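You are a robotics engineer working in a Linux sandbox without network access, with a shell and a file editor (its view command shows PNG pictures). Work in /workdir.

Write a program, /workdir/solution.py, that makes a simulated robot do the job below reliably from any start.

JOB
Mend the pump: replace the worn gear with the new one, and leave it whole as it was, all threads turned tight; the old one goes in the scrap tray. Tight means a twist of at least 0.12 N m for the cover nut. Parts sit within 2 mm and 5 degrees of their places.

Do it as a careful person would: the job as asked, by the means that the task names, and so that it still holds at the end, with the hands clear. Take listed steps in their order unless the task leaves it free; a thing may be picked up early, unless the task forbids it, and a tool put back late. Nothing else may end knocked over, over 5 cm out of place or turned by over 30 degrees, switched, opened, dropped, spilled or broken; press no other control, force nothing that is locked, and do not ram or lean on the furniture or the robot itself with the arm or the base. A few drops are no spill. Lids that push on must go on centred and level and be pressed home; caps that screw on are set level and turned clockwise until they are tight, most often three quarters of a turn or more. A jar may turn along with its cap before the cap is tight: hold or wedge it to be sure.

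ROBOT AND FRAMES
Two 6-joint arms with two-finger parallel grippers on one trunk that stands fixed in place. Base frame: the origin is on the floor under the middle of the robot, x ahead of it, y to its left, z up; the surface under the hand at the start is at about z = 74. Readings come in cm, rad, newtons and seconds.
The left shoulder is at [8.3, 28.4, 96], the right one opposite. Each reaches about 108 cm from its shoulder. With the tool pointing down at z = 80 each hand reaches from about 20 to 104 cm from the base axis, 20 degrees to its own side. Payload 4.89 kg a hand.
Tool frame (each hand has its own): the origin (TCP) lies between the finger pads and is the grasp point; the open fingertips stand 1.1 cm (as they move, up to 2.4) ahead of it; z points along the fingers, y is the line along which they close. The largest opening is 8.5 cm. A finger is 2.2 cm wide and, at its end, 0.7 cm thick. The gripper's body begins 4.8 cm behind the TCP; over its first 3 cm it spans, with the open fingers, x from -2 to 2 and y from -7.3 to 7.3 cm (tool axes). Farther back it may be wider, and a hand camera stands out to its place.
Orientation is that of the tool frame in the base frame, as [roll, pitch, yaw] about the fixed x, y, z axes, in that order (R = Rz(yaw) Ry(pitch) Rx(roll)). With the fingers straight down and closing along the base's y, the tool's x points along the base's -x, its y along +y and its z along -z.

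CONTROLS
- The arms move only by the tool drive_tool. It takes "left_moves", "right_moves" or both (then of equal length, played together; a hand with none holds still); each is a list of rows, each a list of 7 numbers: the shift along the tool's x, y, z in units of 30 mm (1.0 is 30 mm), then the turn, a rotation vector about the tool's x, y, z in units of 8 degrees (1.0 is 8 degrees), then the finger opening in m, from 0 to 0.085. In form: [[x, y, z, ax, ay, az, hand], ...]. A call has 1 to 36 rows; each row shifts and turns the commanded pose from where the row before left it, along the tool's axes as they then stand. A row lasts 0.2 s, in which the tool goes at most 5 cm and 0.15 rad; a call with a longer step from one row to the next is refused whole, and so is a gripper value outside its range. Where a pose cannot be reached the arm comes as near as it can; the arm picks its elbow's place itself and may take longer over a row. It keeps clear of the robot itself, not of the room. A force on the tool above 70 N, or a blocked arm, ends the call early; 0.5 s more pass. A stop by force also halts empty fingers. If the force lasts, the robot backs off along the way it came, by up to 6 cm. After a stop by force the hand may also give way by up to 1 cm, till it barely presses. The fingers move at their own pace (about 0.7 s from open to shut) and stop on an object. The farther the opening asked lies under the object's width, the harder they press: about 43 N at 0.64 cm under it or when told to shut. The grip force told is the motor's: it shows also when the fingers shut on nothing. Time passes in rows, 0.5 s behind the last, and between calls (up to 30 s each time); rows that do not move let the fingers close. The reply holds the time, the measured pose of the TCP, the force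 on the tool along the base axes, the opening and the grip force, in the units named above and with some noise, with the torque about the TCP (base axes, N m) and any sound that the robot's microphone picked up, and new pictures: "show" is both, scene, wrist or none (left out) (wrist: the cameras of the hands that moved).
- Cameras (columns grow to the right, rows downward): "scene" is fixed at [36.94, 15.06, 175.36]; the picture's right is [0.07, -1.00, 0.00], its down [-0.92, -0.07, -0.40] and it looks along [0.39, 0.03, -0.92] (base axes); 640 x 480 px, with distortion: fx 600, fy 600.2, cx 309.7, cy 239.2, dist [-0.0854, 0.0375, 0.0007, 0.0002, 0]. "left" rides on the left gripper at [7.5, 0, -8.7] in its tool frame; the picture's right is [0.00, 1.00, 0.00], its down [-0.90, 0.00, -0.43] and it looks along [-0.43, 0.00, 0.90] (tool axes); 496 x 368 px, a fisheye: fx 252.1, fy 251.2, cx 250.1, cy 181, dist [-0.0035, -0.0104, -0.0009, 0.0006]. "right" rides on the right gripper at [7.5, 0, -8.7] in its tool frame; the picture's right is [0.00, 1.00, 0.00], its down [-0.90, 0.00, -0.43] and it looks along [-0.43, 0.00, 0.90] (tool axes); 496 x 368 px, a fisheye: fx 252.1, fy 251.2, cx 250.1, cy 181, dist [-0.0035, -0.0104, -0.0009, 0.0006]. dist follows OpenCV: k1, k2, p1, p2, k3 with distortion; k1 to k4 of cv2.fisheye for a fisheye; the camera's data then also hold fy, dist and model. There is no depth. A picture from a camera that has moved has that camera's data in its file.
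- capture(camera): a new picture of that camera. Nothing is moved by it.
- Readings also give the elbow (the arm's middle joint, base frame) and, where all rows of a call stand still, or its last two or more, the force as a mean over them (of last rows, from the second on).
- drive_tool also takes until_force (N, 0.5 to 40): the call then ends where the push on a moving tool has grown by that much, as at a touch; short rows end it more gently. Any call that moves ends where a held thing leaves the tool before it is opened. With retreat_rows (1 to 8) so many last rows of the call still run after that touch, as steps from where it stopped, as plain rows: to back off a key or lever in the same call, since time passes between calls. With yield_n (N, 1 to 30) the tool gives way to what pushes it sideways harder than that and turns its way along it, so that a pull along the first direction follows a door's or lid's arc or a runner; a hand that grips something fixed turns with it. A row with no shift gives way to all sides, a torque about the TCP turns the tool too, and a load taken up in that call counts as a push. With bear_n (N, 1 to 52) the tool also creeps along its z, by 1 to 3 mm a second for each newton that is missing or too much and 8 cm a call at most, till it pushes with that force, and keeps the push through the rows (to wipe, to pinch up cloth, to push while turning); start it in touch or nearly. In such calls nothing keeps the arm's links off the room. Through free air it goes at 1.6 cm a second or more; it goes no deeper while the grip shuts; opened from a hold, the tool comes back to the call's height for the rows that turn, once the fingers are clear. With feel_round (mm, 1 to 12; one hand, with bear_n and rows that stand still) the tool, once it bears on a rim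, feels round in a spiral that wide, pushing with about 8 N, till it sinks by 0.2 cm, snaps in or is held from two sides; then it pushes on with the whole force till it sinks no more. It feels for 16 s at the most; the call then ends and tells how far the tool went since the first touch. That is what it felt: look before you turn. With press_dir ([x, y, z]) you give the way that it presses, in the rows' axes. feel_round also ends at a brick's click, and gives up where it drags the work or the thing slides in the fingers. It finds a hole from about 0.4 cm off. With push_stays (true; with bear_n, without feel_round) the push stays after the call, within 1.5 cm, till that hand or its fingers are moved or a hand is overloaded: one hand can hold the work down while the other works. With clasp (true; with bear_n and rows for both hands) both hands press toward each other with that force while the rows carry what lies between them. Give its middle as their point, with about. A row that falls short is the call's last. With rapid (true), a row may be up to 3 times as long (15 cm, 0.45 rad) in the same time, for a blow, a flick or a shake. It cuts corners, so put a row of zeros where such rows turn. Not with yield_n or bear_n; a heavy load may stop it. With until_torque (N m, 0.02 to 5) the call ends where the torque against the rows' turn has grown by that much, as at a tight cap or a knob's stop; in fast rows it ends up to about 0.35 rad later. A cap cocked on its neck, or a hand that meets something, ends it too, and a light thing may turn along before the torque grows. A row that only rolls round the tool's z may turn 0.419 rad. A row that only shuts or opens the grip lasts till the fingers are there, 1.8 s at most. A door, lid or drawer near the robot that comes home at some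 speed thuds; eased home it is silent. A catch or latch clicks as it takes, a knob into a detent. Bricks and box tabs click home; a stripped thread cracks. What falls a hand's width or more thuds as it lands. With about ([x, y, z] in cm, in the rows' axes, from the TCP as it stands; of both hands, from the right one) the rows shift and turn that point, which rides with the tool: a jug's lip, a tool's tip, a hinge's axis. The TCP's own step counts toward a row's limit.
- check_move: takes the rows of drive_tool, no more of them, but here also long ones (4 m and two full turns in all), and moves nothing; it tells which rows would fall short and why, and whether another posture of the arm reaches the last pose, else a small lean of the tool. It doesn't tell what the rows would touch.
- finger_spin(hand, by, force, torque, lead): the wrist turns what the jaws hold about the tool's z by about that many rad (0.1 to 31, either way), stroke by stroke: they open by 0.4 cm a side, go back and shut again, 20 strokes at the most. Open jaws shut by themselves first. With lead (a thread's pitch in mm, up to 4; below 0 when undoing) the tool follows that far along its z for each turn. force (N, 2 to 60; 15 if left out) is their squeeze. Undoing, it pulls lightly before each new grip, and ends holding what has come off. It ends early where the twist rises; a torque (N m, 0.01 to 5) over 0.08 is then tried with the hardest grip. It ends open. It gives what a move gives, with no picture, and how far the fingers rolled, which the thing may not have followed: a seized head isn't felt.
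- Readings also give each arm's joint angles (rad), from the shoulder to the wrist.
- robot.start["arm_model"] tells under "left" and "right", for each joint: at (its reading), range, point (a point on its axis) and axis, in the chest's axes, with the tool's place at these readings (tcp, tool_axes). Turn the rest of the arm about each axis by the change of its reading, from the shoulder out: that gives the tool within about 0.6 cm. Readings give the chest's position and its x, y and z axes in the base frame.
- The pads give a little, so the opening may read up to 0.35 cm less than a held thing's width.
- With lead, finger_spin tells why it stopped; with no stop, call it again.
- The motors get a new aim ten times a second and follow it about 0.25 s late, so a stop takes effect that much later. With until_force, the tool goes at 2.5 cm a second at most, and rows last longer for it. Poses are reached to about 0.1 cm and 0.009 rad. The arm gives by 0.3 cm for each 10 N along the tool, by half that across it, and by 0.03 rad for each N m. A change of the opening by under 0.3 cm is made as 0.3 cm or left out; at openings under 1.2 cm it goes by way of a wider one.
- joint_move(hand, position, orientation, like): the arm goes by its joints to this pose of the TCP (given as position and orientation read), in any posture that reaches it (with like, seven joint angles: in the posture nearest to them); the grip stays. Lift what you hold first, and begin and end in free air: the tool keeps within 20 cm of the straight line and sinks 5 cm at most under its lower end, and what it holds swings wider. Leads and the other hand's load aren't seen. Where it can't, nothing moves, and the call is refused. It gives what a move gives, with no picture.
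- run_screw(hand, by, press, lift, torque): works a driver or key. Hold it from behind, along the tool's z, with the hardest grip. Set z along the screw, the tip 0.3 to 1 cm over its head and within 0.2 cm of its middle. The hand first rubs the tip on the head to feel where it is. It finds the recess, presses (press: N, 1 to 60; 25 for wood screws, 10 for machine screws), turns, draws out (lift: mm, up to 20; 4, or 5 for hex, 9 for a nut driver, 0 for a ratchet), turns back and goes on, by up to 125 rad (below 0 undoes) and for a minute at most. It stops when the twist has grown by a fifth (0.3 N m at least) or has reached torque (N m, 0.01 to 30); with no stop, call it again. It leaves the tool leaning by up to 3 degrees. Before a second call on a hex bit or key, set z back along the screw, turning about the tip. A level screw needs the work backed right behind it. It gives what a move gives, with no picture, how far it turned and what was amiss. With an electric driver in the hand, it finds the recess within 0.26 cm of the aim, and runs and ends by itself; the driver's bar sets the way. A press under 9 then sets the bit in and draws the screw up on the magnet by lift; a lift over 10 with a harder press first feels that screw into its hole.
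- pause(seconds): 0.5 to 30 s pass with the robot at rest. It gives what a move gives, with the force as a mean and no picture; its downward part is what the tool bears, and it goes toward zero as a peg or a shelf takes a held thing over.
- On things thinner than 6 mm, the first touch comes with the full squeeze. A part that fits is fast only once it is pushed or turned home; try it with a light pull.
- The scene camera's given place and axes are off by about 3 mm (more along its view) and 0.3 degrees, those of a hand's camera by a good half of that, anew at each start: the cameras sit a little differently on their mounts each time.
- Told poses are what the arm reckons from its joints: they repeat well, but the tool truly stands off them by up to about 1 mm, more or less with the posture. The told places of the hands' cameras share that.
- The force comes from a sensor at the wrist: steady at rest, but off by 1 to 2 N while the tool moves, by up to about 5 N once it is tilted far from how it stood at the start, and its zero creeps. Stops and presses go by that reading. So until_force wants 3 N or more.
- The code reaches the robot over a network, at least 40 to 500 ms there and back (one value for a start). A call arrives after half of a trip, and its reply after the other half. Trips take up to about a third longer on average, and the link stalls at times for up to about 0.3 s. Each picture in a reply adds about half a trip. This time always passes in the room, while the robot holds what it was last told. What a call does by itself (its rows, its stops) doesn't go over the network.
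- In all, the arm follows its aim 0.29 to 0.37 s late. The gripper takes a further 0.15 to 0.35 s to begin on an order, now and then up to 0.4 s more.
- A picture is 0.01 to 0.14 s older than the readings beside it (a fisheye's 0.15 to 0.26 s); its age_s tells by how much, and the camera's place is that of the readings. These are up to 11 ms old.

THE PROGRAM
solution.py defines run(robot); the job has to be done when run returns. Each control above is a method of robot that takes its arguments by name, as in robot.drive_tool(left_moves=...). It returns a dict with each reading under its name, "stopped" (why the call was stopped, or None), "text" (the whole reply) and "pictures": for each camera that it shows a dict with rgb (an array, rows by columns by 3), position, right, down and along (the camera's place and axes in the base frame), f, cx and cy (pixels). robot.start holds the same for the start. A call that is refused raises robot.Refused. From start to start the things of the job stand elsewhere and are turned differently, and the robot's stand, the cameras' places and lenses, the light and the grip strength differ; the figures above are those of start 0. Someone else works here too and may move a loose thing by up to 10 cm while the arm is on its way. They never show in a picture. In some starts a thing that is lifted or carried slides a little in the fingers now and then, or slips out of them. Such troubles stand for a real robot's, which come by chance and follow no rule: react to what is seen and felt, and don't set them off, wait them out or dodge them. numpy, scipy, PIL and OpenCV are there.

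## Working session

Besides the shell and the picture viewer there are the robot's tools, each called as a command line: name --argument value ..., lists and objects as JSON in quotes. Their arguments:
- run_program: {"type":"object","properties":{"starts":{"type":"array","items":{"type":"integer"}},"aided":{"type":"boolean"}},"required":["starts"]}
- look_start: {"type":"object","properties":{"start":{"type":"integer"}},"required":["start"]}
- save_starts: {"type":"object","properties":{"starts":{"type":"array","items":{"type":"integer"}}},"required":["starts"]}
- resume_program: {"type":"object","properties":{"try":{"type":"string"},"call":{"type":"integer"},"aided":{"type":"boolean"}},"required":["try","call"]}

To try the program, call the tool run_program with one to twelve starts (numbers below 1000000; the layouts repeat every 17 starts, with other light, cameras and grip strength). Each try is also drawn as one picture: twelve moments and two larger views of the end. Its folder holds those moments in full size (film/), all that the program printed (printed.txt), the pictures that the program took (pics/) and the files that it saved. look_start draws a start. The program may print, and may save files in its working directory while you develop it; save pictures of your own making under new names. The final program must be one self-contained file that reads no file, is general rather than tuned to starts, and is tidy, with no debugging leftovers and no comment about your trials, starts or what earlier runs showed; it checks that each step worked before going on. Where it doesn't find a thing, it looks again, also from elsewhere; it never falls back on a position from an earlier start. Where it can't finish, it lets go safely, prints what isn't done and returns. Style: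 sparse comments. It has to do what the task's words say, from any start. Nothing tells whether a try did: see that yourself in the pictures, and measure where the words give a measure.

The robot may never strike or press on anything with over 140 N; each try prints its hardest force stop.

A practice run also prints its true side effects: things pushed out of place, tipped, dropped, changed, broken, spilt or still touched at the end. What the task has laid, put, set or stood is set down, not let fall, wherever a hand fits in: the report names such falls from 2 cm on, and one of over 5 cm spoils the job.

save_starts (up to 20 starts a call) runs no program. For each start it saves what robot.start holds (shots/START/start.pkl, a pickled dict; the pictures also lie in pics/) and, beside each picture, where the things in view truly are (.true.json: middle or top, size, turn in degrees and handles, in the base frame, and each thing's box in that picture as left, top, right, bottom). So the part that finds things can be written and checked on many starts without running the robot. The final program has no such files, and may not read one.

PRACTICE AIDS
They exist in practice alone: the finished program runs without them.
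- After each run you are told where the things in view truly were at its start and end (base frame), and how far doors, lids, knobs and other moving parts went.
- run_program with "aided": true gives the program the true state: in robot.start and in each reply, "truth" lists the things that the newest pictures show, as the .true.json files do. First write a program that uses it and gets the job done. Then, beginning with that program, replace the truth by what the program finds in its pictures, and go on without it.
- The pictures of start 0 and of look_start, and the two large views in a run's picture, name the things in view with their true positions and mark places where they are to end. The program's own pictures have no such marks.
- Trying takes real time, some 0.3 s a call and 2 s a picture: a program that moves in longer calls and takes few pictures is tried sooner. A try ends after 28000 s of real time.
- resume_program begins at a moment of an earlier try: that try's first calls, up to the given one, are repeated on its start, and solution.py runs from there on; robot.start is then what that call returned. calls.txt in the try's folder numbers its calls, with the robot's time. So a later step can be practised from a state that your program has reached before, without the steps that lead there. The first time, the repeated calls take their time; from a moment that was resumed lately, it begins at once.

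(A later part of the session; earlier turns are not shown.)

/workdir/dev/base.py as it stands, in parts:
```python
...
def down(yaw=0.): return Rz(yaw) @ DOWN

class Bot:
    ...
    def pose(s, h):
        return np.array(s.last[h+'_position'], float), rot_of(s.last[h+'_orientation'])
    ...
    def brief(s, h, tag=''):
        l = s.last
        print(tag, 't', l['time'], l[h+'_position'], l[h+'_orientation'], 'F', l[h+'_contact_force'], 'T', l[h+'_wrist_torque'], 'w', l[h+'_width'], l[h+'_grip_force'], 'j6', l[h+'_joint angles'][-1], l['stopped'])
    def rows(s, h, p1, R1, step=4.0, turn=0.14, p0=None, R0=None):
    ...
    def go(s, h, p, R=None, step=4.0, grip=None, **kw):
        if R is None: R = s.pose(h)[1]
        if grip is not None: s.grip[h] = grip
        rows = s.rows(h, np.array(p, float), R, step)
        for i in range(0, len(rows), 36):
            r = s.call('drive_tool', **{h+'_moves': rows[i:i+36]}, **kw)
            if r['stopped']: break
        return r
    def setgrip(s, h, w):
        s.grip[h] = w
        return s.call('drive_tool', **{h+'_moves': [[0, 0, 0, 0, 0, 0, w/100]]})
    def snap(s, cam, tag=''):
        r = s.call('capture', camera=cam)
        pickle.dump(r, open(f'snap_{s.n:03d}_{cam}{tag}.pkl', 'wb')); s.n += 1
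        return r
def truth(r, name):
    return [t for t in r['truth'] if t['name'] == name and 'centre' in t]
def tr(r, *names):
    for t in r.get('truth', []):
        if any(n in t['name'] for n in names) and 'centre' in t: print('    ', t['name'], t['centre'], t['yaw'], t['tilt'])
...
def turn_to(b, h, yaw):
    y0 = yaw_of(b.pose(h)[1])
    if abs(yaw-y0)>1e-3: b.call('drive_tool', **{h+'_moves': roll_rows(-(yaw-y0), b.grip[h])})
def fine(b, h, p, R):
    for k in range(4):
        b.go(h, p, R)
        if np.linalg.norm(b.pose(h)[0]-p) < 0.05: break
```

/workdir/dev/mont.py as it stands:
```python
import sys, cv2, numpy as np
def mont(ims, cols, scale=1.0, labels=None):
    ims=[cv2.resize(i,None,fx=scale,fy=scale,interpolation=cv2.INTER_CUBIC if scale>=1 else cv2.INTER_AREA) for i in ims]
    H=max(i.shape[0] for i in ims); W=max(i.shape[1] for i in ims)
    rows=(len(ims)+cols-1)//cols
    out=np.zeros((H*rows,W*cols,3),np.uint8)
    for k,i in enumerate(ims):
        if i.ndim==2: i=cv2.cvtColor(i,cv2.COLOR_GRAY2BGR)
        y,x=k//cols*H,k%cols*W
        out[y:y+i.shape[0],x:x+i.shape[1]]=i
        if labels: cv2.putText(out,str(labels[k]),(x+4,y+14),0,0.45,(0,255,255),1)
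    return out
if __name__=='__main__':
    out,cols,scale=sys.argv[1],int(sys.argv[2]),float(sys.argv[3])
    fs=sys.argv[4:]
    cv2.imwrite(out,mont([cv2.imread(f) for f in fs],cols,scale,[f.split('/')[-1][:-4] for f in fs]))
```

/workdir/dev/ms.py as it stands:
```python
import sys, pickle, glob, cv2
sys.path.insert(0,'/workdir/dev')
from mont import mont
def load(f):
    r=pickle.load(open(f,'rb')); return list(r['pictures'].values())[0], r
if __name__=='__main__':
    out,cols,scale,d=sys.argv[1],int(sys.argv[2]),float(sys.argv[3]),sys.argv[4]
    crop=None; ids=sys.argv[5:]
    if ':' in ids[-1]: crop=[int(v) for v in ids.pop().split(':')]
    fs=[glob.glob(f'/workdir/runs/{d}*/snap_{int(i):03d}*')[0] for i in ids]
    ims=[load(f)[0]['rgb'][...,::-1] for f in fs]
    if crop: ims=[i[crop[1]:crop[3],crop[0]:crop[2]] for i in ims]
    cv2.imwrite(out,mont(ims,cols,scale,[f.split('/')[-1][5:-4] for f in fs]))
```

resume_program --try "007_start0" --call 104 --aided true

```text
start 0: the program ran to its end; ended at 304 s after 37 calls; force stops 0; side effects: none; picture: runs/008_start0/film.png
truly, at the start (base frame, cm): long drive gear middle [73.5, 26.8, 80.1], turned -90.0 degrees; new gear middle [83.6, 19.8, 77.1], turned -50.0 degrees; pump cover middle [73.5, 25.0, 81.2], turned -90.0 degrees; cover nut middle [73.5, 31.4, 81.7], turned -90.0 degrees; cover nut middle [73.5, 18.6, 81.7], turned -90.0 degrees; worn gear middle [73.5, 23.2, 79.1], turned -72.0 degrees; scrap tray top [73.5, -8.5, 74.4], turned -90.0 degrees; scrap tray middle [73.5, -8.5, 75.5], turned -90.0 degrees; wooden gear block middle [73.5, 6.0, 75.1], turned -90.0 degrees; steel parts tray middle [74.0, 51.5, 74.7], turned -90.0 degrees
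truly, at the end (base frame, cm): long drive gear middle [73.5, 26.8, 80.1], turned -90.0 degrees; new gear middle [83.6, 19.8, 77.1], turned -50.0 degrees; pump cover middle [76.1, 51.6, 75.4], turned -90.0 degrees; cover nut middle [68.2, 46.1, 74.9], turned 30.0 degrees; cover nut middle [68.0, 55.1, 74.9], turned -30.0 degrees; worn gear middle [73.5, -8.4, 77.5], turned 112.0 degrees; scrap tray top [73.5, -8.5, 74.4], turned -90.0 degrees; wooden gear block middle [73.5, 6.0, 75.1], turned -90.0 degrees; leaflet middle [103.0, 36.8, 87.3], turned -102.0 degrees; steel parts tray middle [74.0, 51.5, 74.7], turned -90.0 degrees; scrap tray middle [73.5, -8.5, 75.5], turned -90.0 degrees
grip t 263.0 [73.49, 23.09, 82.91] [3.14, 0.003, -1.574] F [-1.3, 0.8, 0.4] T [-0.1, 0.02, 0.0] w 1.4 42.7 j6 1.649 None
 t 264.8 [73.47, 23.08, 83.23] [3.14, 0.003, -1.574] F [-0.7, -0.3, -2.2] T [0.03, -0.08, 0.02] w 1.4 42.5 j6 1.649 None
     long drive gear [73.5, 26.8, 80.1] -90.0 0
     worn gear [73.5, 23.2, 79.5] -72.0 0
 t 266.9 [73.45, 23.08, 84.37] [3.14, -0.005, -1.565] F [-0.7, 0.5, -2.7] T [-0.05, -0.07, 0.0] w 1.4 43.0 j6 1.655 None
     long drive gear [73.5, 26.8, 80.1] -90.0 0
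     worn gear [73.5, 23.2, 80.6] -71.0 0
 t 269.3 [73.47, 23.1, 85.88] [-3.138, 0.0, -1.57] F [-0.1, -0.2, -3.3] T [0.04, 0.01, -0.02] w 1.4 43.1 j6 1.651 None
     long drive gear [73.5, 26.8, 80.1] -90.0 0
     worn gear [73.6, 23.2, 82.1] -72.0 0
 t 271.7 [73.48, 23.09, 87.39] [-3.138, 0.0, -1.57] F [-0.6, 0.2, -3.3] T [-0.01, -0.09, 0.01] w 1.4 43.0 j6 1.651 None
     long drive gear [73.5, 26.8, 80.1] -90.0 0
     worn gear [73.6, 23.2, 83.6] -72.0 0
 t 274.5 [73.5, 23.11, 89.38] [3.137, -0.002, -1.571] F [-0.3, 0.8, -2.9] T [-0.12, -0.05, 0.01] w 1.4 42.3 j6 1.651 None
     long drive gear [73.5, 26.8, 80.1] -90.0 0
     worn gear [73.5, 23.2, 85.6] -72.0 0
<frozen runpy>:88: UserWarning: Gimbal lock detected. Setting third angle to zero since it is not possible to uniquely determine all angles.
 t 280.1 [62.0, -18.01, 98.0] [-0.732, -1.569, -0.841] F [-0.2, 0.7, 2.6] T [-0.41, 0.01, -0.06] w 8.52 0.0 j6 -0.007 None
     worn gear [62.0, -10.0, 99.7] 112.0 0
 t 283.1 [61.88, -9.97, 103.58] [-3.14, -0.004, 1.573] F [-0.6, 1.0, -1.8] T [-0.13, -0.07, 0.01] w 1.36 42.2 j6 -0.995 None
     worn gear [62.1, -11.0, 104.1] 112.0 0
 t 284.8 [61.97, -10.97, 108.01] [-3.14, 0.005, 1.564] F [-0.7, 0.3, -2.5] T [-0.03, -0.11, 0.0] w 1.36 42.9 j6 -0.995 None
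set t 293.9 [73.47, -8.45, 81.35] [-3.135, -0.005, 1.573] F [-0.4, 0.0, -1.8] T [-0.02, -0.08, 0.02] w 1.36 42.7 j6 -1.087 stopped in row 11 (left hand): the force on the tool changed by as much as was asked; the commanded pose now lies on the row's line, as far along as the tool got
     worn gear [73.5, -8.4, 77.5] 112.0 1
     worn gear [73.5, -8.4, 77.5] 112.0 0
     worn gear [73.5, -8.4, 77.5] 112.0 0
     long drive gear [73.5, 26.8, 80.1] -90.0 0
     new gear [83.6, 19.8, 77.1] -50.0 0
     worn gear [73.5, -8.4, 77.5] 112.0 0
     wooden gear block [73.5, 6.0, 75.1] -90.0 0
```

```bash
cd /workdir; D=$(ls -d runs/* | tail -1); tail -1 $D/calls.txt; python3 dev/ms.py v/a.png 3 1.3 008 1 4 6 7 8 10 11 12
```

```text
141 304.0 s capture
```

View /workdir/v/a.png

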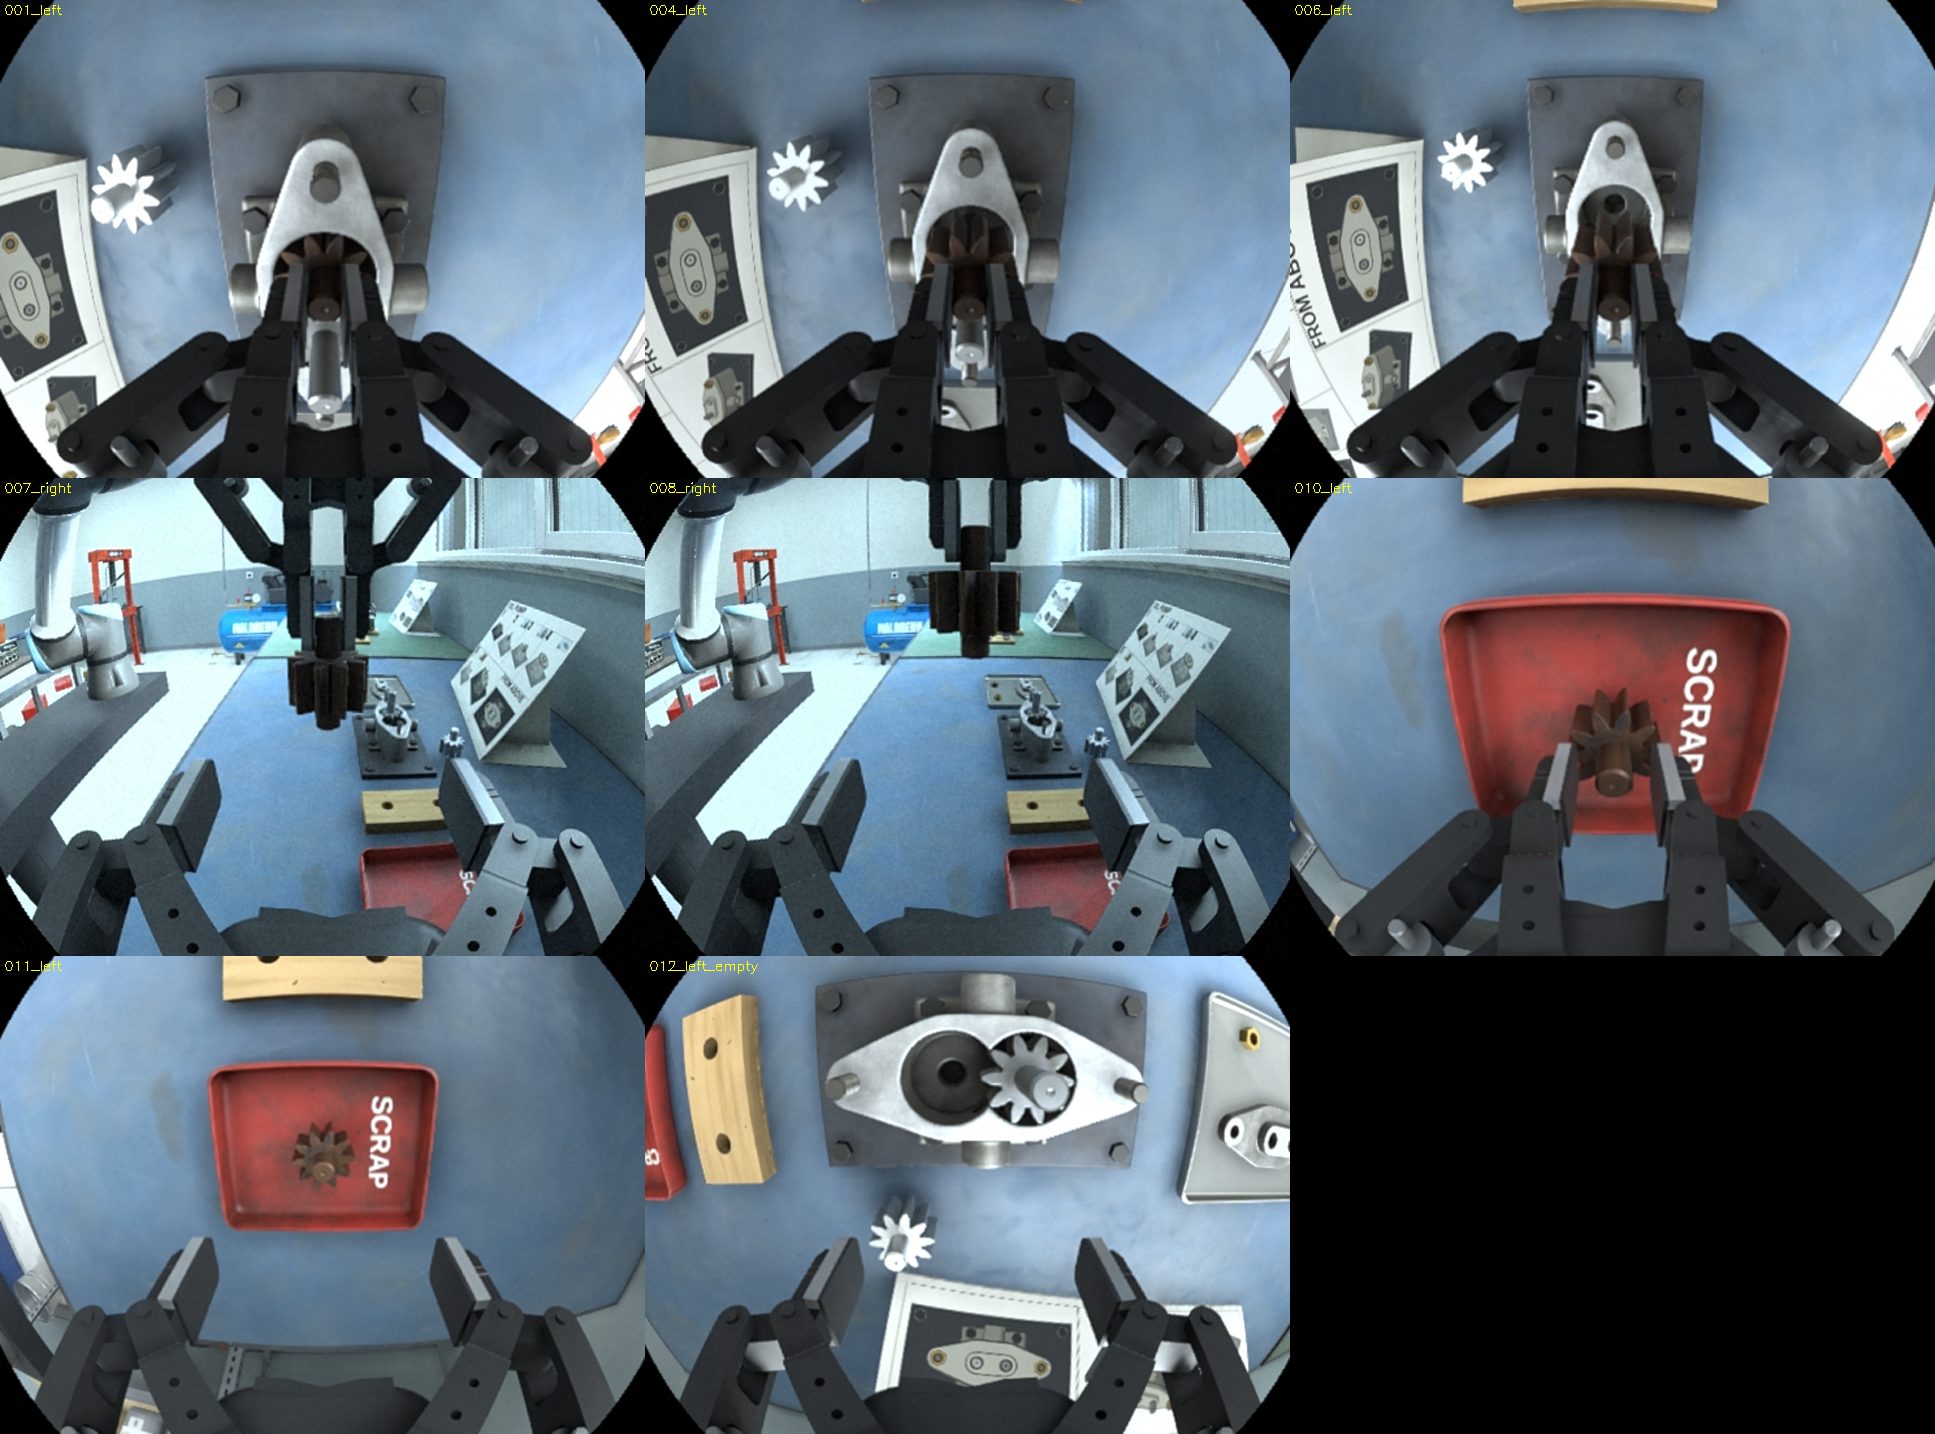

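```bash
cd /workdir; cat > dev/cam.py <<'EOF'
import numpy as np, cv2, math
class View:
    def __init__(s, pic):
        s.rgb = pic['rgb']; s.o = np.array(pic['position'], float)
        A = np.array([pic['right'], pic['down'], pic['along']], float)
        u, _, vt = np.linalg.svd(A); s.A = u @ vt
        s.f = np.array([pic['f'], pic.get('fy', pic['f'])]); s.c = np.array([pic['cx'], pic['cy']])
        s.k = np.array(pic.get('dist', [0]*5), float); s.fish = pic.get('model') == 'fisheye'
    def px(s, P):
        q = (np.asarray(P, float) - s.o) @ s.A.T
        k = s.k
        if s.fish:
            r = np.maximum(np.hypot(q[..., 0], q[..., 1]), 1e-9); t = np.arctan2(r, q[..., 2]); t2 = t*t
            m = q[..., :2] * (t*(1+t2*(k[0]+t2*(k[1]+t2*(k[2]+t2*k[3]))))/r)[..., None]
        else:
            x, y = q[..., 0]/q[..., 2], q[..., 1]/q[..., 2]; r2 = x*x+y*y
            g = 1+r2*(k[0]+r2*(k[1]+r2*k[4]))
            m = np.stack([x*g+2*k[2]*x*y+k[3]*(r2+2*x*x), y*g+k[2]*(r2+2*y*y)+2*k[3]*x*y], -1)
        return m*s.f+s.c
    def plane(s, o, ex, ey, nx, ny, res):
        gx, gy = np.meshgrid((np.arange(nx)-(nx-1)/2)*res, (np.arange(ny)-(ny-1)/2)*res)
        P = np.asarray(o, float)+gx[..., None]*np.asarray(ex, float)+gy[..., None]*np.asarray(ey, float)
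        uv = s.px(P).astype(np.float32)
        return cv2.remap(s.rgb, uv[..., 0], uv[..., 1], cv2.INTER_CUBIC)
def grid(im, res, step=1.0):
    im = np.ascontiguousarray(im[..., ::-1]); H, W = im.shape[:2]
    for k in range(-20, 21):
        for j in range(-20,21):
            x, y = int(round((W-1)/2+k*step/res)), int(round((H-1)/2+j*step/res))
            cv2.drawMarker(im, (x, y), (0, 0, 255) if (k==0 or j==0) else (0, 255, 0), cv2.MARKER_CROSS, 7, 1)
    return im
EOF
python3 - <<'EOF'
import sys; sys.path.insert(0,'dev')
from cam import *; from ms import load; from mont import mont; import glob
def L(d,i): return View(load(glob.glob(f'runs/{d}*/snap_{i:03d}*')[0])[0])
v=L('008',8); v.rgb=np.clip(255*(v.rgb/255.)**0.5,0,255).astype(np.uint8)
a=grid(v.plane([62.1,-11,104.1],[1,0,0],[0,0,-1],600,800,0.01),0.01)
v=L('007',15); b=grid(v.plane([73.5,25,80.2],[0,1,0],[1,0,0],1200,800,0.01*1.5),0.015)
cv2.imwrite('v/a.png',np.hstack([a,b]))
v=L('002',5); a=grid(v.plane([73.5,25,81.2],[0,1,0],[1,0,0],1700,700,0.01),0.01); b=grid(v.plane([73.5,25,82.2],[0,1,0],[1,0,0],1700,400,0.01),0.01)
cv2.imwrite('v/b.png',np.vstack([a,b]))
EOF
```

```text
(no output)
```

View /workdir/v/a.png

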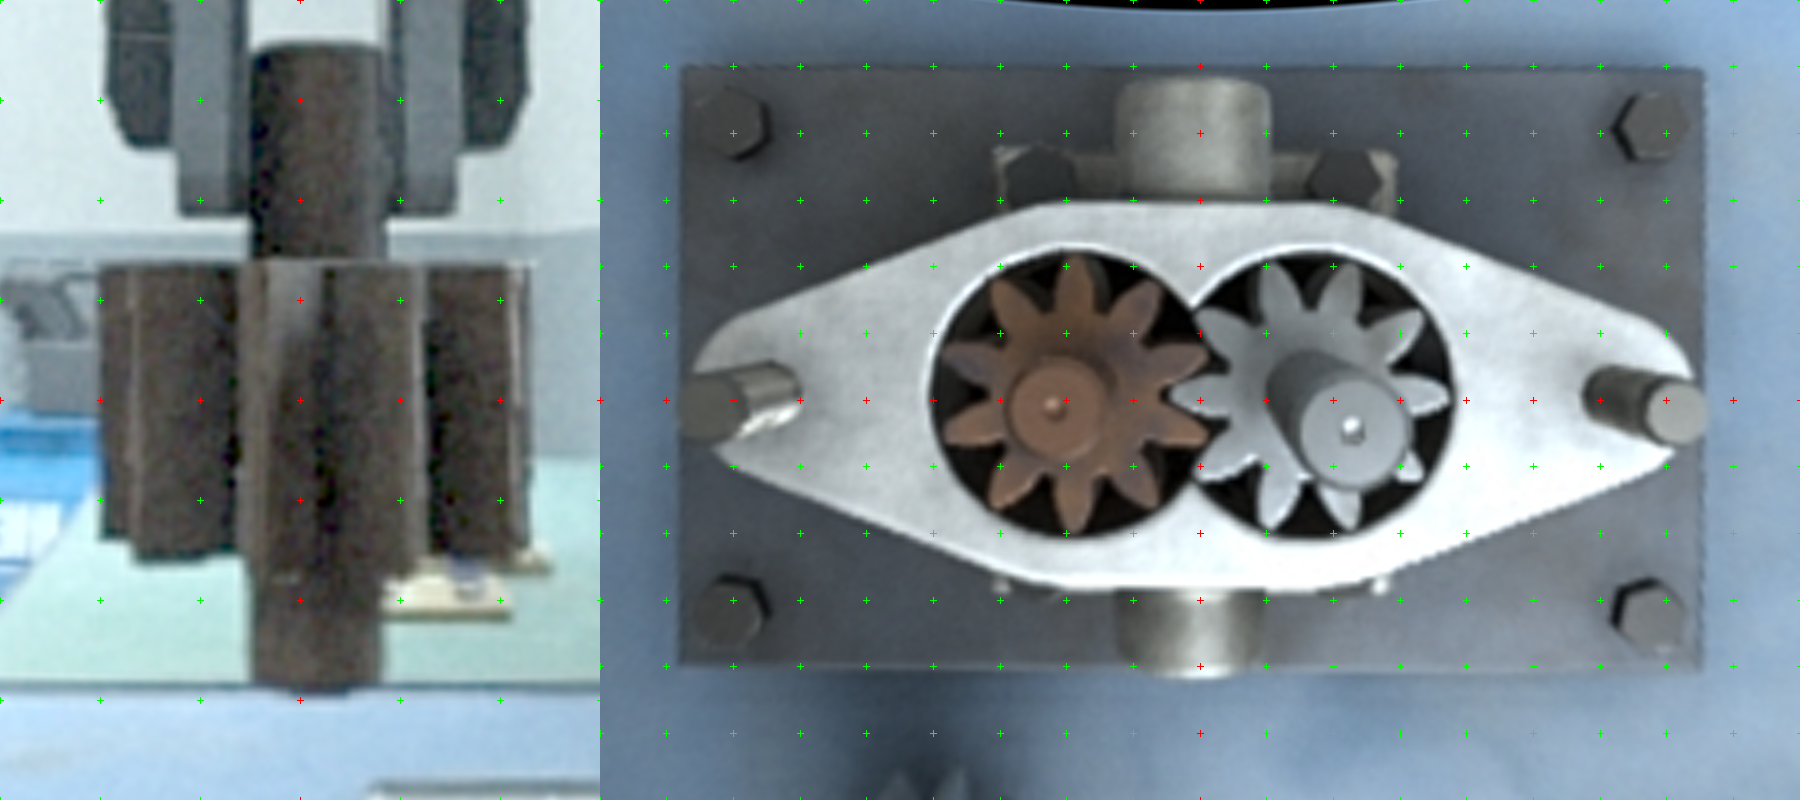

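View /workdir/v/b.png

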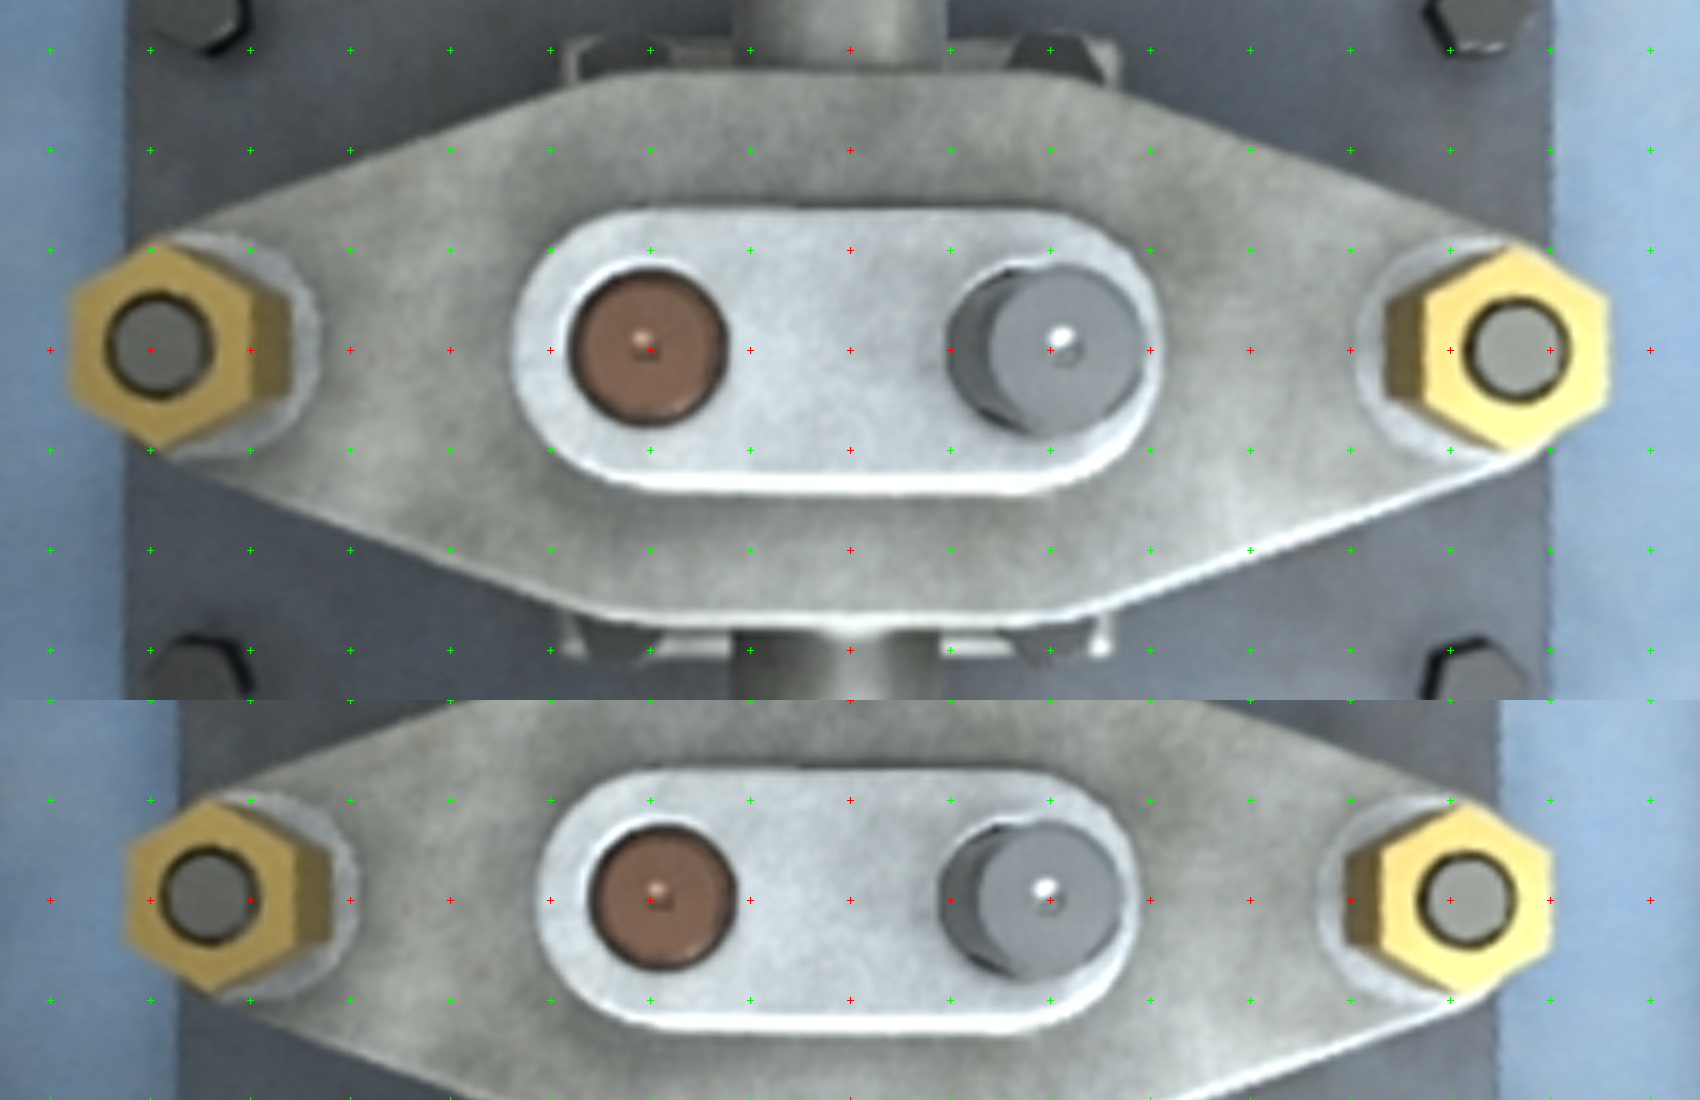

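```bash
cd /workdir; cat dev/base.py > solution.py; cat >> solution.py <<'EOF'
def run(robot):
    b = Bot(robot); h='left'; b.grip[h]=8.5
    D=math.radians
    off=np.array([-.05,-.09,0])
    r=b.go(h,[83.6,19.8,87],down(0),grip=4); turn_to(b,h,D(0)); r=b.go(h,[83.6,19.8,84],down(0)); r=b.snap(h); tr(r,'new')
    g=truth(r,'new gear')[0]
    if g['tilt']>2: return
    p=np.array(g['centre'])+off; p[2]=80.9
    fine(b,h,p,down(0)); b.snap(h); b.setgrip(h,0); b.brief(h,'grip'); r=b.snap(h); tr(r,'new')
    b.go(h,p+[0,0,9],down(0)); r=b.snap(h); tr(r,'new')
    g=truth(r,'new gear')[0]
    dy=(-g['yaw']+18)%36-18+72
    w=np.array([73.5,23.2,86.4])+off
    b.go(h,w+[0,0,3],down(0)); turn_to(b,h,D(dy))
    for dx,dyy,da in [(0,0,0),(.06,0,0),(-.06,0,0),(0,.06,0),(0,-.06,0),(.12,0,0),(-.12,0,0),(0,.12,0),(0,-.12,0),(0,0,3),(0,0,-3),(0,0,6),(0,0,-6),(0,0,12)]:
        R=down(D(dy+da)); q=w+[dx,dyy,0]
        fine(b,h,q,R); e=b.pose(h)[0]-w
        r=b.go(h,q-[0,0,3.8],R,step=0.4,until_force=10); print('OFF',dx,dyy,da,np.round(e,2)); b.brief(h); tr(r,'new','drive')
        b.go(h,q+[0,0,0.3],R,until_force=20)
EOF
sed -i "s/l\['stopped'\])/(l['stopped'] or '')[:60])/" dev/base.py solution.py
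```

```text
(no output)
```

resume_program --try "008_start0" --call 141 --aided true

```text
start 0: the program ran to its end; ended at 428 s after 75 calls; force stops 0; side effects: pump idler is still touched; picture: runs/009_start0/film.png
truly, at the start (base frame, cm): long drive gear middle [73.5, 26.8, 80.1], turned -90.0 degrees; new gear middle [83.6, 19.8, 77.1], turned -50.0 degrees; pump cover middle [73.5, 25.0, 81.2], turned -90.0 degrees; cover nut middle [73.5, 31.4, 81.7], turned -90.0 degrees; cover nut middle [73.5, 18.6, 81.7], turned -90.0 degrees; worn gear middle [73.5, 23.2, 79.1], turned -72.0 degrees; scrap tray top [73.5, -8.5, 74.4], turned -90.0 degrees; scrap tray middle [73.5, -8.5, 75.5], turned -90.0 degrees; wooden gear block middle [73.5, 6.0, 75.1], turned -90.0 degrees; steel parts tray middle [74.0, 51.5, 74.7], turned -90.0 degrees
truly, at the end (base frame, cm): long drive gear middle [73.5, 26.8, 80.1], turned -91.0 degrees; new gear middle [73.5, 23.4, 82.9], turned 48.0 degrees; pump cover middle [76.1, 51.6, 75.4], turned -90.0 degrees; cover nut middle [68.2, 46.1, 74.9], turned 30.0 degrees; cover nut middle [68.0, 55.1, 74.9], turned -30.0 degrees; worn gear middle [73.5, -8.4, 77.5], turned 108.0 degrees; scrap tray top [73.5, -8.5, 74.4], turned -90.0 degrees; wooden gear block middle [73.5, 6.0, 75.1], turned -90.0 degrees; steel parts tray middle [74.0, 51.5, 74.7], turned -90.0 degrees; leaflet middle [103.0, 36.8, 87.3], turned -102.0 degrees; scrap tray middle [73.5, -8.5, 75.5], turned -90.0 degrees
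0.02, 0.01] w 1.36 42.7 j6 1.587 
     long drive gear [73.5, 26.8, 80.1] -90.0 0
     new gear [73.5, 23.2, 79.1] 36.0 0
OFF 0.12 0 0 [ 0.06 -0.03  0.05]
 t 367.6 [73.51, 23.12, 85.57] [-3.138, 0.0, -1.637] F [-3.4, 0.3, -2.0] T [-0.07, 0.02, -0.01] w 1.36 42.9 j6 1.587 stopped in row 5 (left hand): the force on the tool changed 
     long drive gear [73.5, 26.8, 80.1] -90.0 0
     new gear [73.6, 23.2, 81.8] 36.0 0
OFF -0.12 0 0 [-0.07  0.01  0.09]
 t 376.7 [73.37, 23.1, 82.91] [-3.14, 0.004, -1.644] F [1.2, -0.8, 4.7] T [-0.2, -0.16, 0.01] w 1.36 43.0 j6 1.58 
     long drive gear [73.5, 26.8, 80.1] -90.0 0
     new gear [73.5, 23.2, 79.1] 36.0 0
OFF 0 0.12 0 [-0.02  0.15  0.01]
 t 385.7 [73.42, 23.17, 82.91] [-3.14, 0.0, -1.637] F [-0.7, -0.8, 4.1] T [-0.02, 0.06, -0.02] w 1.36 42.5 j6 1.583 
     long drive gear [73.5, 26.8, 80.1] -90.0 0
     new gear [73.5, 23.2, 79.1] 36.0 0
OFF 0 -0.12 0 [ 0.01 -0.11 -0.03]
 t 391.2 [73.48, 23.01, 85.62] [3.141, 0.0, -1.637] F [-2.1, 0.4, -1.5] T [0.07, -0.1, 0.01] w 1.36 43.0 j6 1.587 stopped in row 5 (left hand): the force on the tool changed 
     long drive gear [73.5, 26.8, 80.1] -90.0 0
     new gear [73.6, 23.0, 81.9] 36.0 2
OFF 0 0 3 [-0.02  0.    0.03]
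 t 398.0 [73.43, 23.07, 82.88] [3.14, -0.002, -1.594] F [-1.5, 0.4, 3.8] T [0.02, -0.04, 0.03] w 1.36 42.9 j6 1.628 
     long drive gear [73.5, 26.8, 80.1] -90.0 0
     new gear [73.5, 23.2, 79.1] 38.0 0
OFF 0 0 -3 [ 0.01  0.04 -0.01]
 t 407.0 [73.41, 23.11, 82.9] [-3.138, 0.005, -1.693] F [-1.3, -0.1, 3.5] T [-0.02, 0.12, 0.01] w 1.36 42.6 j6 1.531 
     long drive gear [73.5, 26.8, 80.1] -88.0 0
     new gear [73.5, 23.2, 79.1] 32.0 0
OFF 0 0 6 [-0.02  0.01 -0.04]
 t 415.0 [73.44, 23.11, 82.87] [3.142, -0.002, -1.538] F [-2.3, 0.2, 4.4] T [-0.03, -0.07, 0.03] w 1.36 42.8 j6 1.684 
     long drive gear [73.5, 26.8, 80.1] -91.0 0
     new gear [73.5, 23.2, 79.1] 41.0 0
OFF 0 0 -6 [ 0.   -0.01  0.02]
 t 420.8 [73.49, 23.08, 85.56] [3.141, -0.003, -1.738] F [-1.0, 0.1, -1.7] T [-0.06, -0.11, 0.01] w 1.36 42.9 j6 1.484 stopped in row 6 (left hand): the force on the tool changed 
     long drive gear [73.5, 26.8, 80.1] -91.0 0
     new gear [73.6, 23.3, 81.8] 30.0 3
OFF 0 0 12 [ 0.02 -0.02  0.04]
 t 426.9 [73.48, 23.06, 85.55] [-3.137, 0.006, -1.429] F [-1.2, -0.3, -1.1] T [-0.02, -0.12, 0.0] w 1.36 42.4 j6 1.794 stopped in row 6 (left hand): the force on the tool changed 
     long drive gear [73.5, 26.8, 80.1] -91.0 0
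     new gear [73.6, 23.3, 81.8] 48.0 4
```

```bash
cd /workdir; D=$(ls -d runs/* | tail -1); tail -1 $D/calls.txt; head -30 $D/printed.txt
```

```text
216 428.3 s drive_tool
     new gear [83.6, 19.8, 77.1] -50.0 0
grip t 312.4 [83.52, 19.7, 80.9] [-3.142, 0.003, -3.14] F [-0.5, 1.6, 0.6] T [-0.03, -0.06, 0.01] w 1.36 42.3 j6 0.115 
     new gear [83.6, 19.8, 77.1] -50.0 1
     new gear [83.7, 19.8, 86.1] -50.0 0
OFF 0 0 0 [0.   0.01 0.04]
 t 325.9 [73.44, 23.12, 82.91] [-3.138, 0.002, -1.639] F [-1.9, 0.7, 3.3] T [-0.15, -0.02, 0.03] w 1.36 42.9 j6 1.583 
     long drive gear [73.5, 26.8, 80.1] -90.0 0
     new gear [73.5, 23.2, 79.1] 36.0 0
OFF 0.06 0 0 [0.04 0.01 0.01]
 t 333.8 [73.47, 23.12, 82.9] [3.141, -0.004, -1.639] F [-4.7, 0.4, 4.1] T [0.02, 0.05, 0.02] w 1.36 42.8 j6 1.581 
     long drive gear [73.5, 26.8, 80.1] -90.0 0
     new gear [73.5, 23.2, 79.1] 36.0 0
OFF -0.06 0 0 [-0.05  0.04  0.02]
 t 341.6 [73.41, 23.13, 82.91] [3.142, 0.003, -1.648] F [-1.9, 0.1, 4.4] T [-0.03, -0.01, 0.05] w 1.36 42.5 j6 1.574 
     long drive gear [73.5, 26.8, 80.1] -90.0 0
     new gear [73.5, 23.2, 79.1] 36.0 0
OFF 0 0.06 0 [0.03 0.05 0.02]
 t 348.3 [73.43, 23.14, 82.88] [3.141, 0.0, -1.639] F [-1.5, 0.4, 4.7] T [-0.16, 0.11, 0.01] w 1.36 42.8 j6 1.583 
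     long drive gear [73.5, 26.8, 80.1] -90.0 0
     new gear [73.5, 23.2, 79.1] 36.0 0
OFF 0 -0.06 0 [ 0.02 -0.05 -0.04]
 t 358.5 [73.43, 23.07, 82.9] [-3.141, 0.0, -1.635] F [-2.2, 3.4, 4.5] T [0.07, -0.02, 0.01] w 1.36 42.7 j6 1.587 
     long drive gear [73.5, 26.8, 80.1] -90.0 0
     new gear [73.5, 23.2, 79.1] 36.0 0
OFF 0.12 0 0 [ 0.06 -0.03  0.05]
 t 367.6 [73.51, 23.12, 85.57] [-3.138, 0.0, -1.637] F [-3.4, 0.3, -2.0] T [-0.07, 0.02, -0.01] w 1.36 42.9 j6 1.587 stopped in row 5 (left hand): the force on the tool changed 
     long drive gear [73.5, 26.8, 80.1] -90.0 0
     new gear [73.6, 23.2, 81.8] 36.0 0
OFF -0.12 0 0 [-0.07  0.01  0.09]
 t 376.7 [73.37, 23.1, 82.91] [-3.14, 0.004, -1.644] F [1.2, -0.8, 4.7] T [-0.2, -0.16, 0.01] w 1.36 43.0 j6 1.58 
```

```bash
cd /workdir; ls . dev runs; sed -n 150,160p runs/009_start0/calls.txt
```

```text
.:
dev
pics
runs
shots
solution.py
start0
v

dev:
base.py
cam.py
mont.py
ms.py

runs:
002_start0
003_start0
004_start0
005_start0
006_start0
007_start0
008_start0
009_start0
150 314.4 s drive_tool
151 314.7 s capture
152 316.4 s drive_tool
153 318.3 s drive_tool
154 319.5 s drive_tool
155 320.6 s drive_tool
156 321.8 s drive_tool
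157 323.0 s drive_tool
158 325.9 s drive_tool
159 328.4 s drive_tool
160 329.6 s drive_tool
```

```bash
cd /workdir; cat dev/base.py > solution.py; cat >> solution.py <<'EOF'
def run(robot):
    b = Bot(robot); h='left'; b.grip[h]=0
    D=math.radians
    off=np.array([-.07,-.08,0])
    b.setgrip(h,2.4); b.go(h,[73.5,23.2,89]); turn_to(b,h,D(90)); b.go(h,[76,51.5,89],down(D(90)),grip=4.5)
    r=b.go(h,[76,51.5,81],down(D(90))); r=b.snap(h); c=truth(r,'pump cover')[0]; print(c)
    R=down(D(c['yaw']+180)); p=np.array(c['centre'])+off; p[2]=77.9
    fine(b,h,p,R); b.setgrip(h,0); b.brief(h,'grip'); b.go(h,p+[0,0,11],R); r=b.snap(h); tr(r,'pump cover')
    w=np.array([73.5,25,88.2])+off
    b.go(h,w+[0,0,0.7],down(D(90)))
    for dx,dyy,da in [(0,0,0),(.06,0,0),(-.06,0,0),(0,.06,0),(0,-.06,0),(.13,0,0),(-.13,0,0),(0,.13,0),(0,-.13,0),(0,0,1),(0,0,-1),(0,0,2),(0,0,0)]:
        b.go(h,w,down(D(90)),until_force=20)
        R=down(D(90+da)); q=w+[dx,dyy,0]
        fine(b,h,q,R); e=b.pose(h)[0]-w
        r=b.go(h,q-[0,0,4.8],R,step=0.4,until_force=10); print('OFF',dx,dyy,da,np.round(e,2)); b.brief(h); tr(r,'pump cover')
    b.setgrip(h,4); b.go(h,w+[0,0,1],down(D(90)),grip=3); turn_to(b,h,0)
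    b.go(h,[68.2,46.1,89],down(0)); r=b.go(h,[68.2,46.1,80],down(0)); r=b.snap(h); tr(r,'nut')
    fine(b,h,np.array([68.2,46.1,76.9])+off,down(0)); b.setgrip(h,1.1); b.brief(h,'grip'); b.go(h,[68.2,46.1,89],down(0)); r=b.snap(h); tr(r,'nut')
    b.go(h,np.array([73.5,31.4,87])+off,down(0)); turn_to(b,h,D(150)); r=b.snap(h); tr(r,'nut')
EOF
```

```text
(no output)
```

resume_program --try "009_start0" --call 158 --aided true

```text
start 0: the program ran to its end; ended at 484 s after 87 calls; force stops 0; side effects: pump nut is still touched; picture: runs/010_start0/film.png
truly, at the start (base frame, cm): long drive gear middle [73.5, 26.8, 80.1], turned -90.0 degrees; new gear middle [83.6, 19.8, 77.1], turned -50.0 degrees; pump cover middle [73.5, 25.0, 81.2], turned -90.0 degrees; cover nut middle [73.5, 31.4, 81.7], turned -90.0 degrees; cover nut middle [73.5, 18.6, 81.7], turned -90.0 degrees; worn gear middle [73.5, 23.2, 79.1], turned -72.0 degrees; scrap tray top [73.5, -8.5, 74.4], turned -90.0 degrees; scrap tray middle [73.5, -8.5, 75.5], turned -90.0 degrees; wooden gear block middle [73.5, 6.0, 75.1], turned -90.0 degrees; steel parts tray middle [74.0, 51.5, 74.7], turned -90.0 degrees
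truly, at the end (base frame, cm): long drive gear middle [73.5, 26.8, 80.1], turned -89.0 degrees; new gear middle [73.5, 23.2, 79.1], turned 36.0 degrees; pump cover middle [73.5, 25.0, 81.2], turned -90.0 degrees; cover nut middle [73.5, 31.4, 85.0], turned 180.0 degrees; cover nut middle [68.0, 55.1, 74.9], turned -30.0 degrees; worn gear middle [73.5, -8.4, 77.5], turned 108.0 degrees; scrap tray top [73.5, -8.5, 74.4], turned -90.0 degrees; steel parts tray middle [74.0, 51.5, 74.7], turned -90.0 degrees; wooden gear block middle [73.5, 6.0, 75.1], turned -90.0 degrees; leaflet middle [103.0, 36.8, 87.3], turned -102.0 degrees; scrap tray middle [73.5, -8.5, 75.5], turned -90.0 degrees
 [-1.1, 1.1, 4.9] T [-0.02, -0.03, 0.08] w 2.68 42.6 j6 1.632 
     pump cover [73.5, 25.0, 81.2] -90.0 0
OFF 0 0.06 0 [ 0.    0.03 -0.02]
 t 382.1 [73.44, 24.97, 83.62] [3.142, 0.0, -1.572] F [-1.7, 0.4, 5.1] T [-0.13, 0.04, 0.01] w 2.68 42.8 j6 1.623 
     pump cover [73.5, 25.0, 81.2] -90.0 0
OFF 0 -0.06 0 [-0.02 -0.12  0.01]
 t 393.3 [73.47, 24.91, 83.61] [3.14, 0.0, -1.565] F [-3.1, 0.6, 4.8] T [-0.22, 0.0, -0.14] w 2.68 43.0 j6 1.63 
     pump cover [73.5, 25.0, 81.2] -90.0 0
OFF 0.13 0 0 [ 0.15 -0.03 -0.02]
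 t 400.0 [73.51, 24.92, 85.37] [-3.142, 0.0, -1.572] F [-1.3, 0.0, -1.0] T [0.03, -0.02, -0.02] w 2.68 43.0 j6 1.623 stopped in row 10 (left hand): the force on the tool changed
     pump cover [73.6, 25.0, 83.0] -90.0 0
OFF -0.13 0 0 [-0.19  0.06  0.01]
 t 410.4 [73.36, 24.92, 83.62] [3.14, 0.0, -1.569] F [2.5, 1.0, 3.1] T [-0.12, 0.0, -0.15] w 2.68 43.3 j6 1.627 
     pump cover [73.4, 25.0, 81.2] -90.0 0
OFF 0 0.13 0 [0.  0.1 0. ]
 t 418.0 [73.43, 24.98, 83.61] [-3.142, 0.0, -1.573] F [-1.2, 0.3, 4.4] T [-0.02, 0.16, 0.0] w 2.68 42.9 j6 1.623 
     pump cover [73.5, 25.1, 81.2] -90.0 0
OFF 0 -0.13 0 [-0.04 -0.14  0.01]
 t 426.7 [73.45, 24.83, 83.62] [3.14, 0.003, -1.572] F [-2.6, 5.6, 4.0] T [-0.16, -0.13, 0.11] w 2.68 43.0 j6 1.627 
     pump cover [73.5, 24.9, 81.2] -90.0 0
OFF 0 0 1 [-0.03  0.03 -0.01]
 t 436.4 [73.42, 24.92, 83.59] [3.14, 0.003, -1.557] F [-0.8, 0.4, 1.7] T [-0.1, -0.12, -0.27] w 2.68 42.4 j6 1.641 
     pump cover [73.5, 25.0, 81.2] -89.0 0
OFF 0 0 -1 [-0.02  0.02  0.  ]
 t 447.5 [73.43, 24.94, 83.63] [-3.14, 0.0, -1.588] F [-1.2, 0.4, 4.3] T [-0.09, 0.08, 0.24] w 2.68 42.9 j6 1.607 
     pump cover [73.5, 25.0, 81.2] -91.0 0
OFF 0 0 2 [0.04 0.   0.  ]
 t 454.4 [73.49, 24.99, 85.41] [-3.137, -0.006, -1.543] F [0.3, 0.9, -1.4] T [-0.11, -0.1, -0.15] w 2.68 43.2 j6 1.651 stopped in row 11 (left hand): the force on the tool changed
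     pump cover [73.6, 25.0, 83.0] -88.0 2
OFF 0 0 0 [-0.01 -0.02 -0.02]
 t 461.1 [73.47, 24.9, 83.63] [-3.142, 0.012, -1.576] F [-0.5, -1.1, 3.3] T [0.23, -0.01, 0.02] w 2.68 42.6 j6 1.625 
     pump cover [73.5, 25.0, 81.2] -90.0 0
     cover nut [68.2, 46.1, 74.9] 30.0 0
     cover nut [68.0, 55.1, 74.9] -30.0 0
grip t 477.4 [68.12, 46.08, 76.95] [-3.142, 0.003, 3.14] F [-0.3, 0.0, 0.5] T [0.0, -0.02, 0.01] w 1.68 31.3 j6 -0.284 
     cover nut [68.3, 46.2, 87.0] 30.0 0
     cover nut [68.0, 55.1, 74.9] -30.0 0
     cover nut [73.5, 31.4, 85.0] 180.0 0
     cover nut [68.0, 55.1, 74.9] -30.0 0
```

```bash
cd /workdir; D=$(ls -d runs/* | tail -1); echo $D; tail -1 $D/calls.txt; head -20 $D/printed.txt
```

```text
runs/010_start0
245 484.1 s capture
{'name': 'pump cover', 'centre': [76.1, 51.6, 75.4], 'size': [15.4, 5.7, 2.0], 'yaw': -90.0, 'tilt': 0, 'foot_top_z': [74.4, 76.4]}
grip t 342.1 [76.07, 51.47, 77.83] [3.141, 0.002, -1.569] F [-1.7, 0.6, 1.6] T [-0.37, -0.13, -0.02] w 2.68 43.2 j6 1.25 
     pump cover [76.1, 51.7, 86.5] -90.0 0
OFF 0 0 0 [ 0.   -0.01  0.03]
 t 352.5 [73.52, 24.93, 83.63] [3.141, -0.002, -1.567] F [-2.1, 1.0, 2.6] T [-0.31, -0.14, -0.11] w 2.68 43.0 j6 1.627 
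     pump cover [73.6, 25.0, 81.2] -90.0 0
OFF 0.06 0 0 [0.04 0.02 0.04]
 t 362.4 [73.48, 24.97, 83.64] [3.142, 0.0, -1.573] F [-0.8, 0.2, 3.8] T [-0.17, 0.0, -0.03] w 2.68 43.0 j6 1.623 
     pump cover [73.6, 25.0, 81.2] -90.0 0
OFF -0.06 0 0 [0.   0.05 0.02]
 t 373.5 [73.43, 24.96, 83.63] [3.14, 0.0, -1.564] F [-1.1, 1.1, 4.9] T [-0.02, -0.03, 0.08] w 2.68 42.6 j6 1.632 
     pump cover [73.5, 25.0, 81.2] -90.0 0
OFF 0 0.06 0 [ 0.    0.03 -0.02]
 t 382.1 [73.44, 24.97, 83.62] [3.142, 0.0, -1.572] F [-1.7, 0.4, 5.1] T [-0.13, 0.04, 0.01] w 2.68 42.8 j6 1.623 
     pump cover [73.5, 25.0, 81.2] -90.0 0
OFF 0 -0.06 0 [-0.02 -0.12  0.01]
 t 393.3 [73.47, 24.91, 83.61] [3.14, 0.0, -1.565] F [-3.1, 0.6, 4.8] T [-0.22, 0.0, -0.14] w 2.68 43.0 j6 1.63 
     pump cover [73.5, 25.0, 81.2] -90.0 0
OFF 0.13 0 0 [ 0.15 -0.03 -0.02]
 t 400.0 [73.51, 24.92, 85.37] [-3.142, 0.0, -1.572] F [-1.3, 0.0, -1.0] T [0.03, -0.02, -0.02] w 2.68 43.0 j6 1.623 stopped in row 10 (left hand): the force on the tool changed
```

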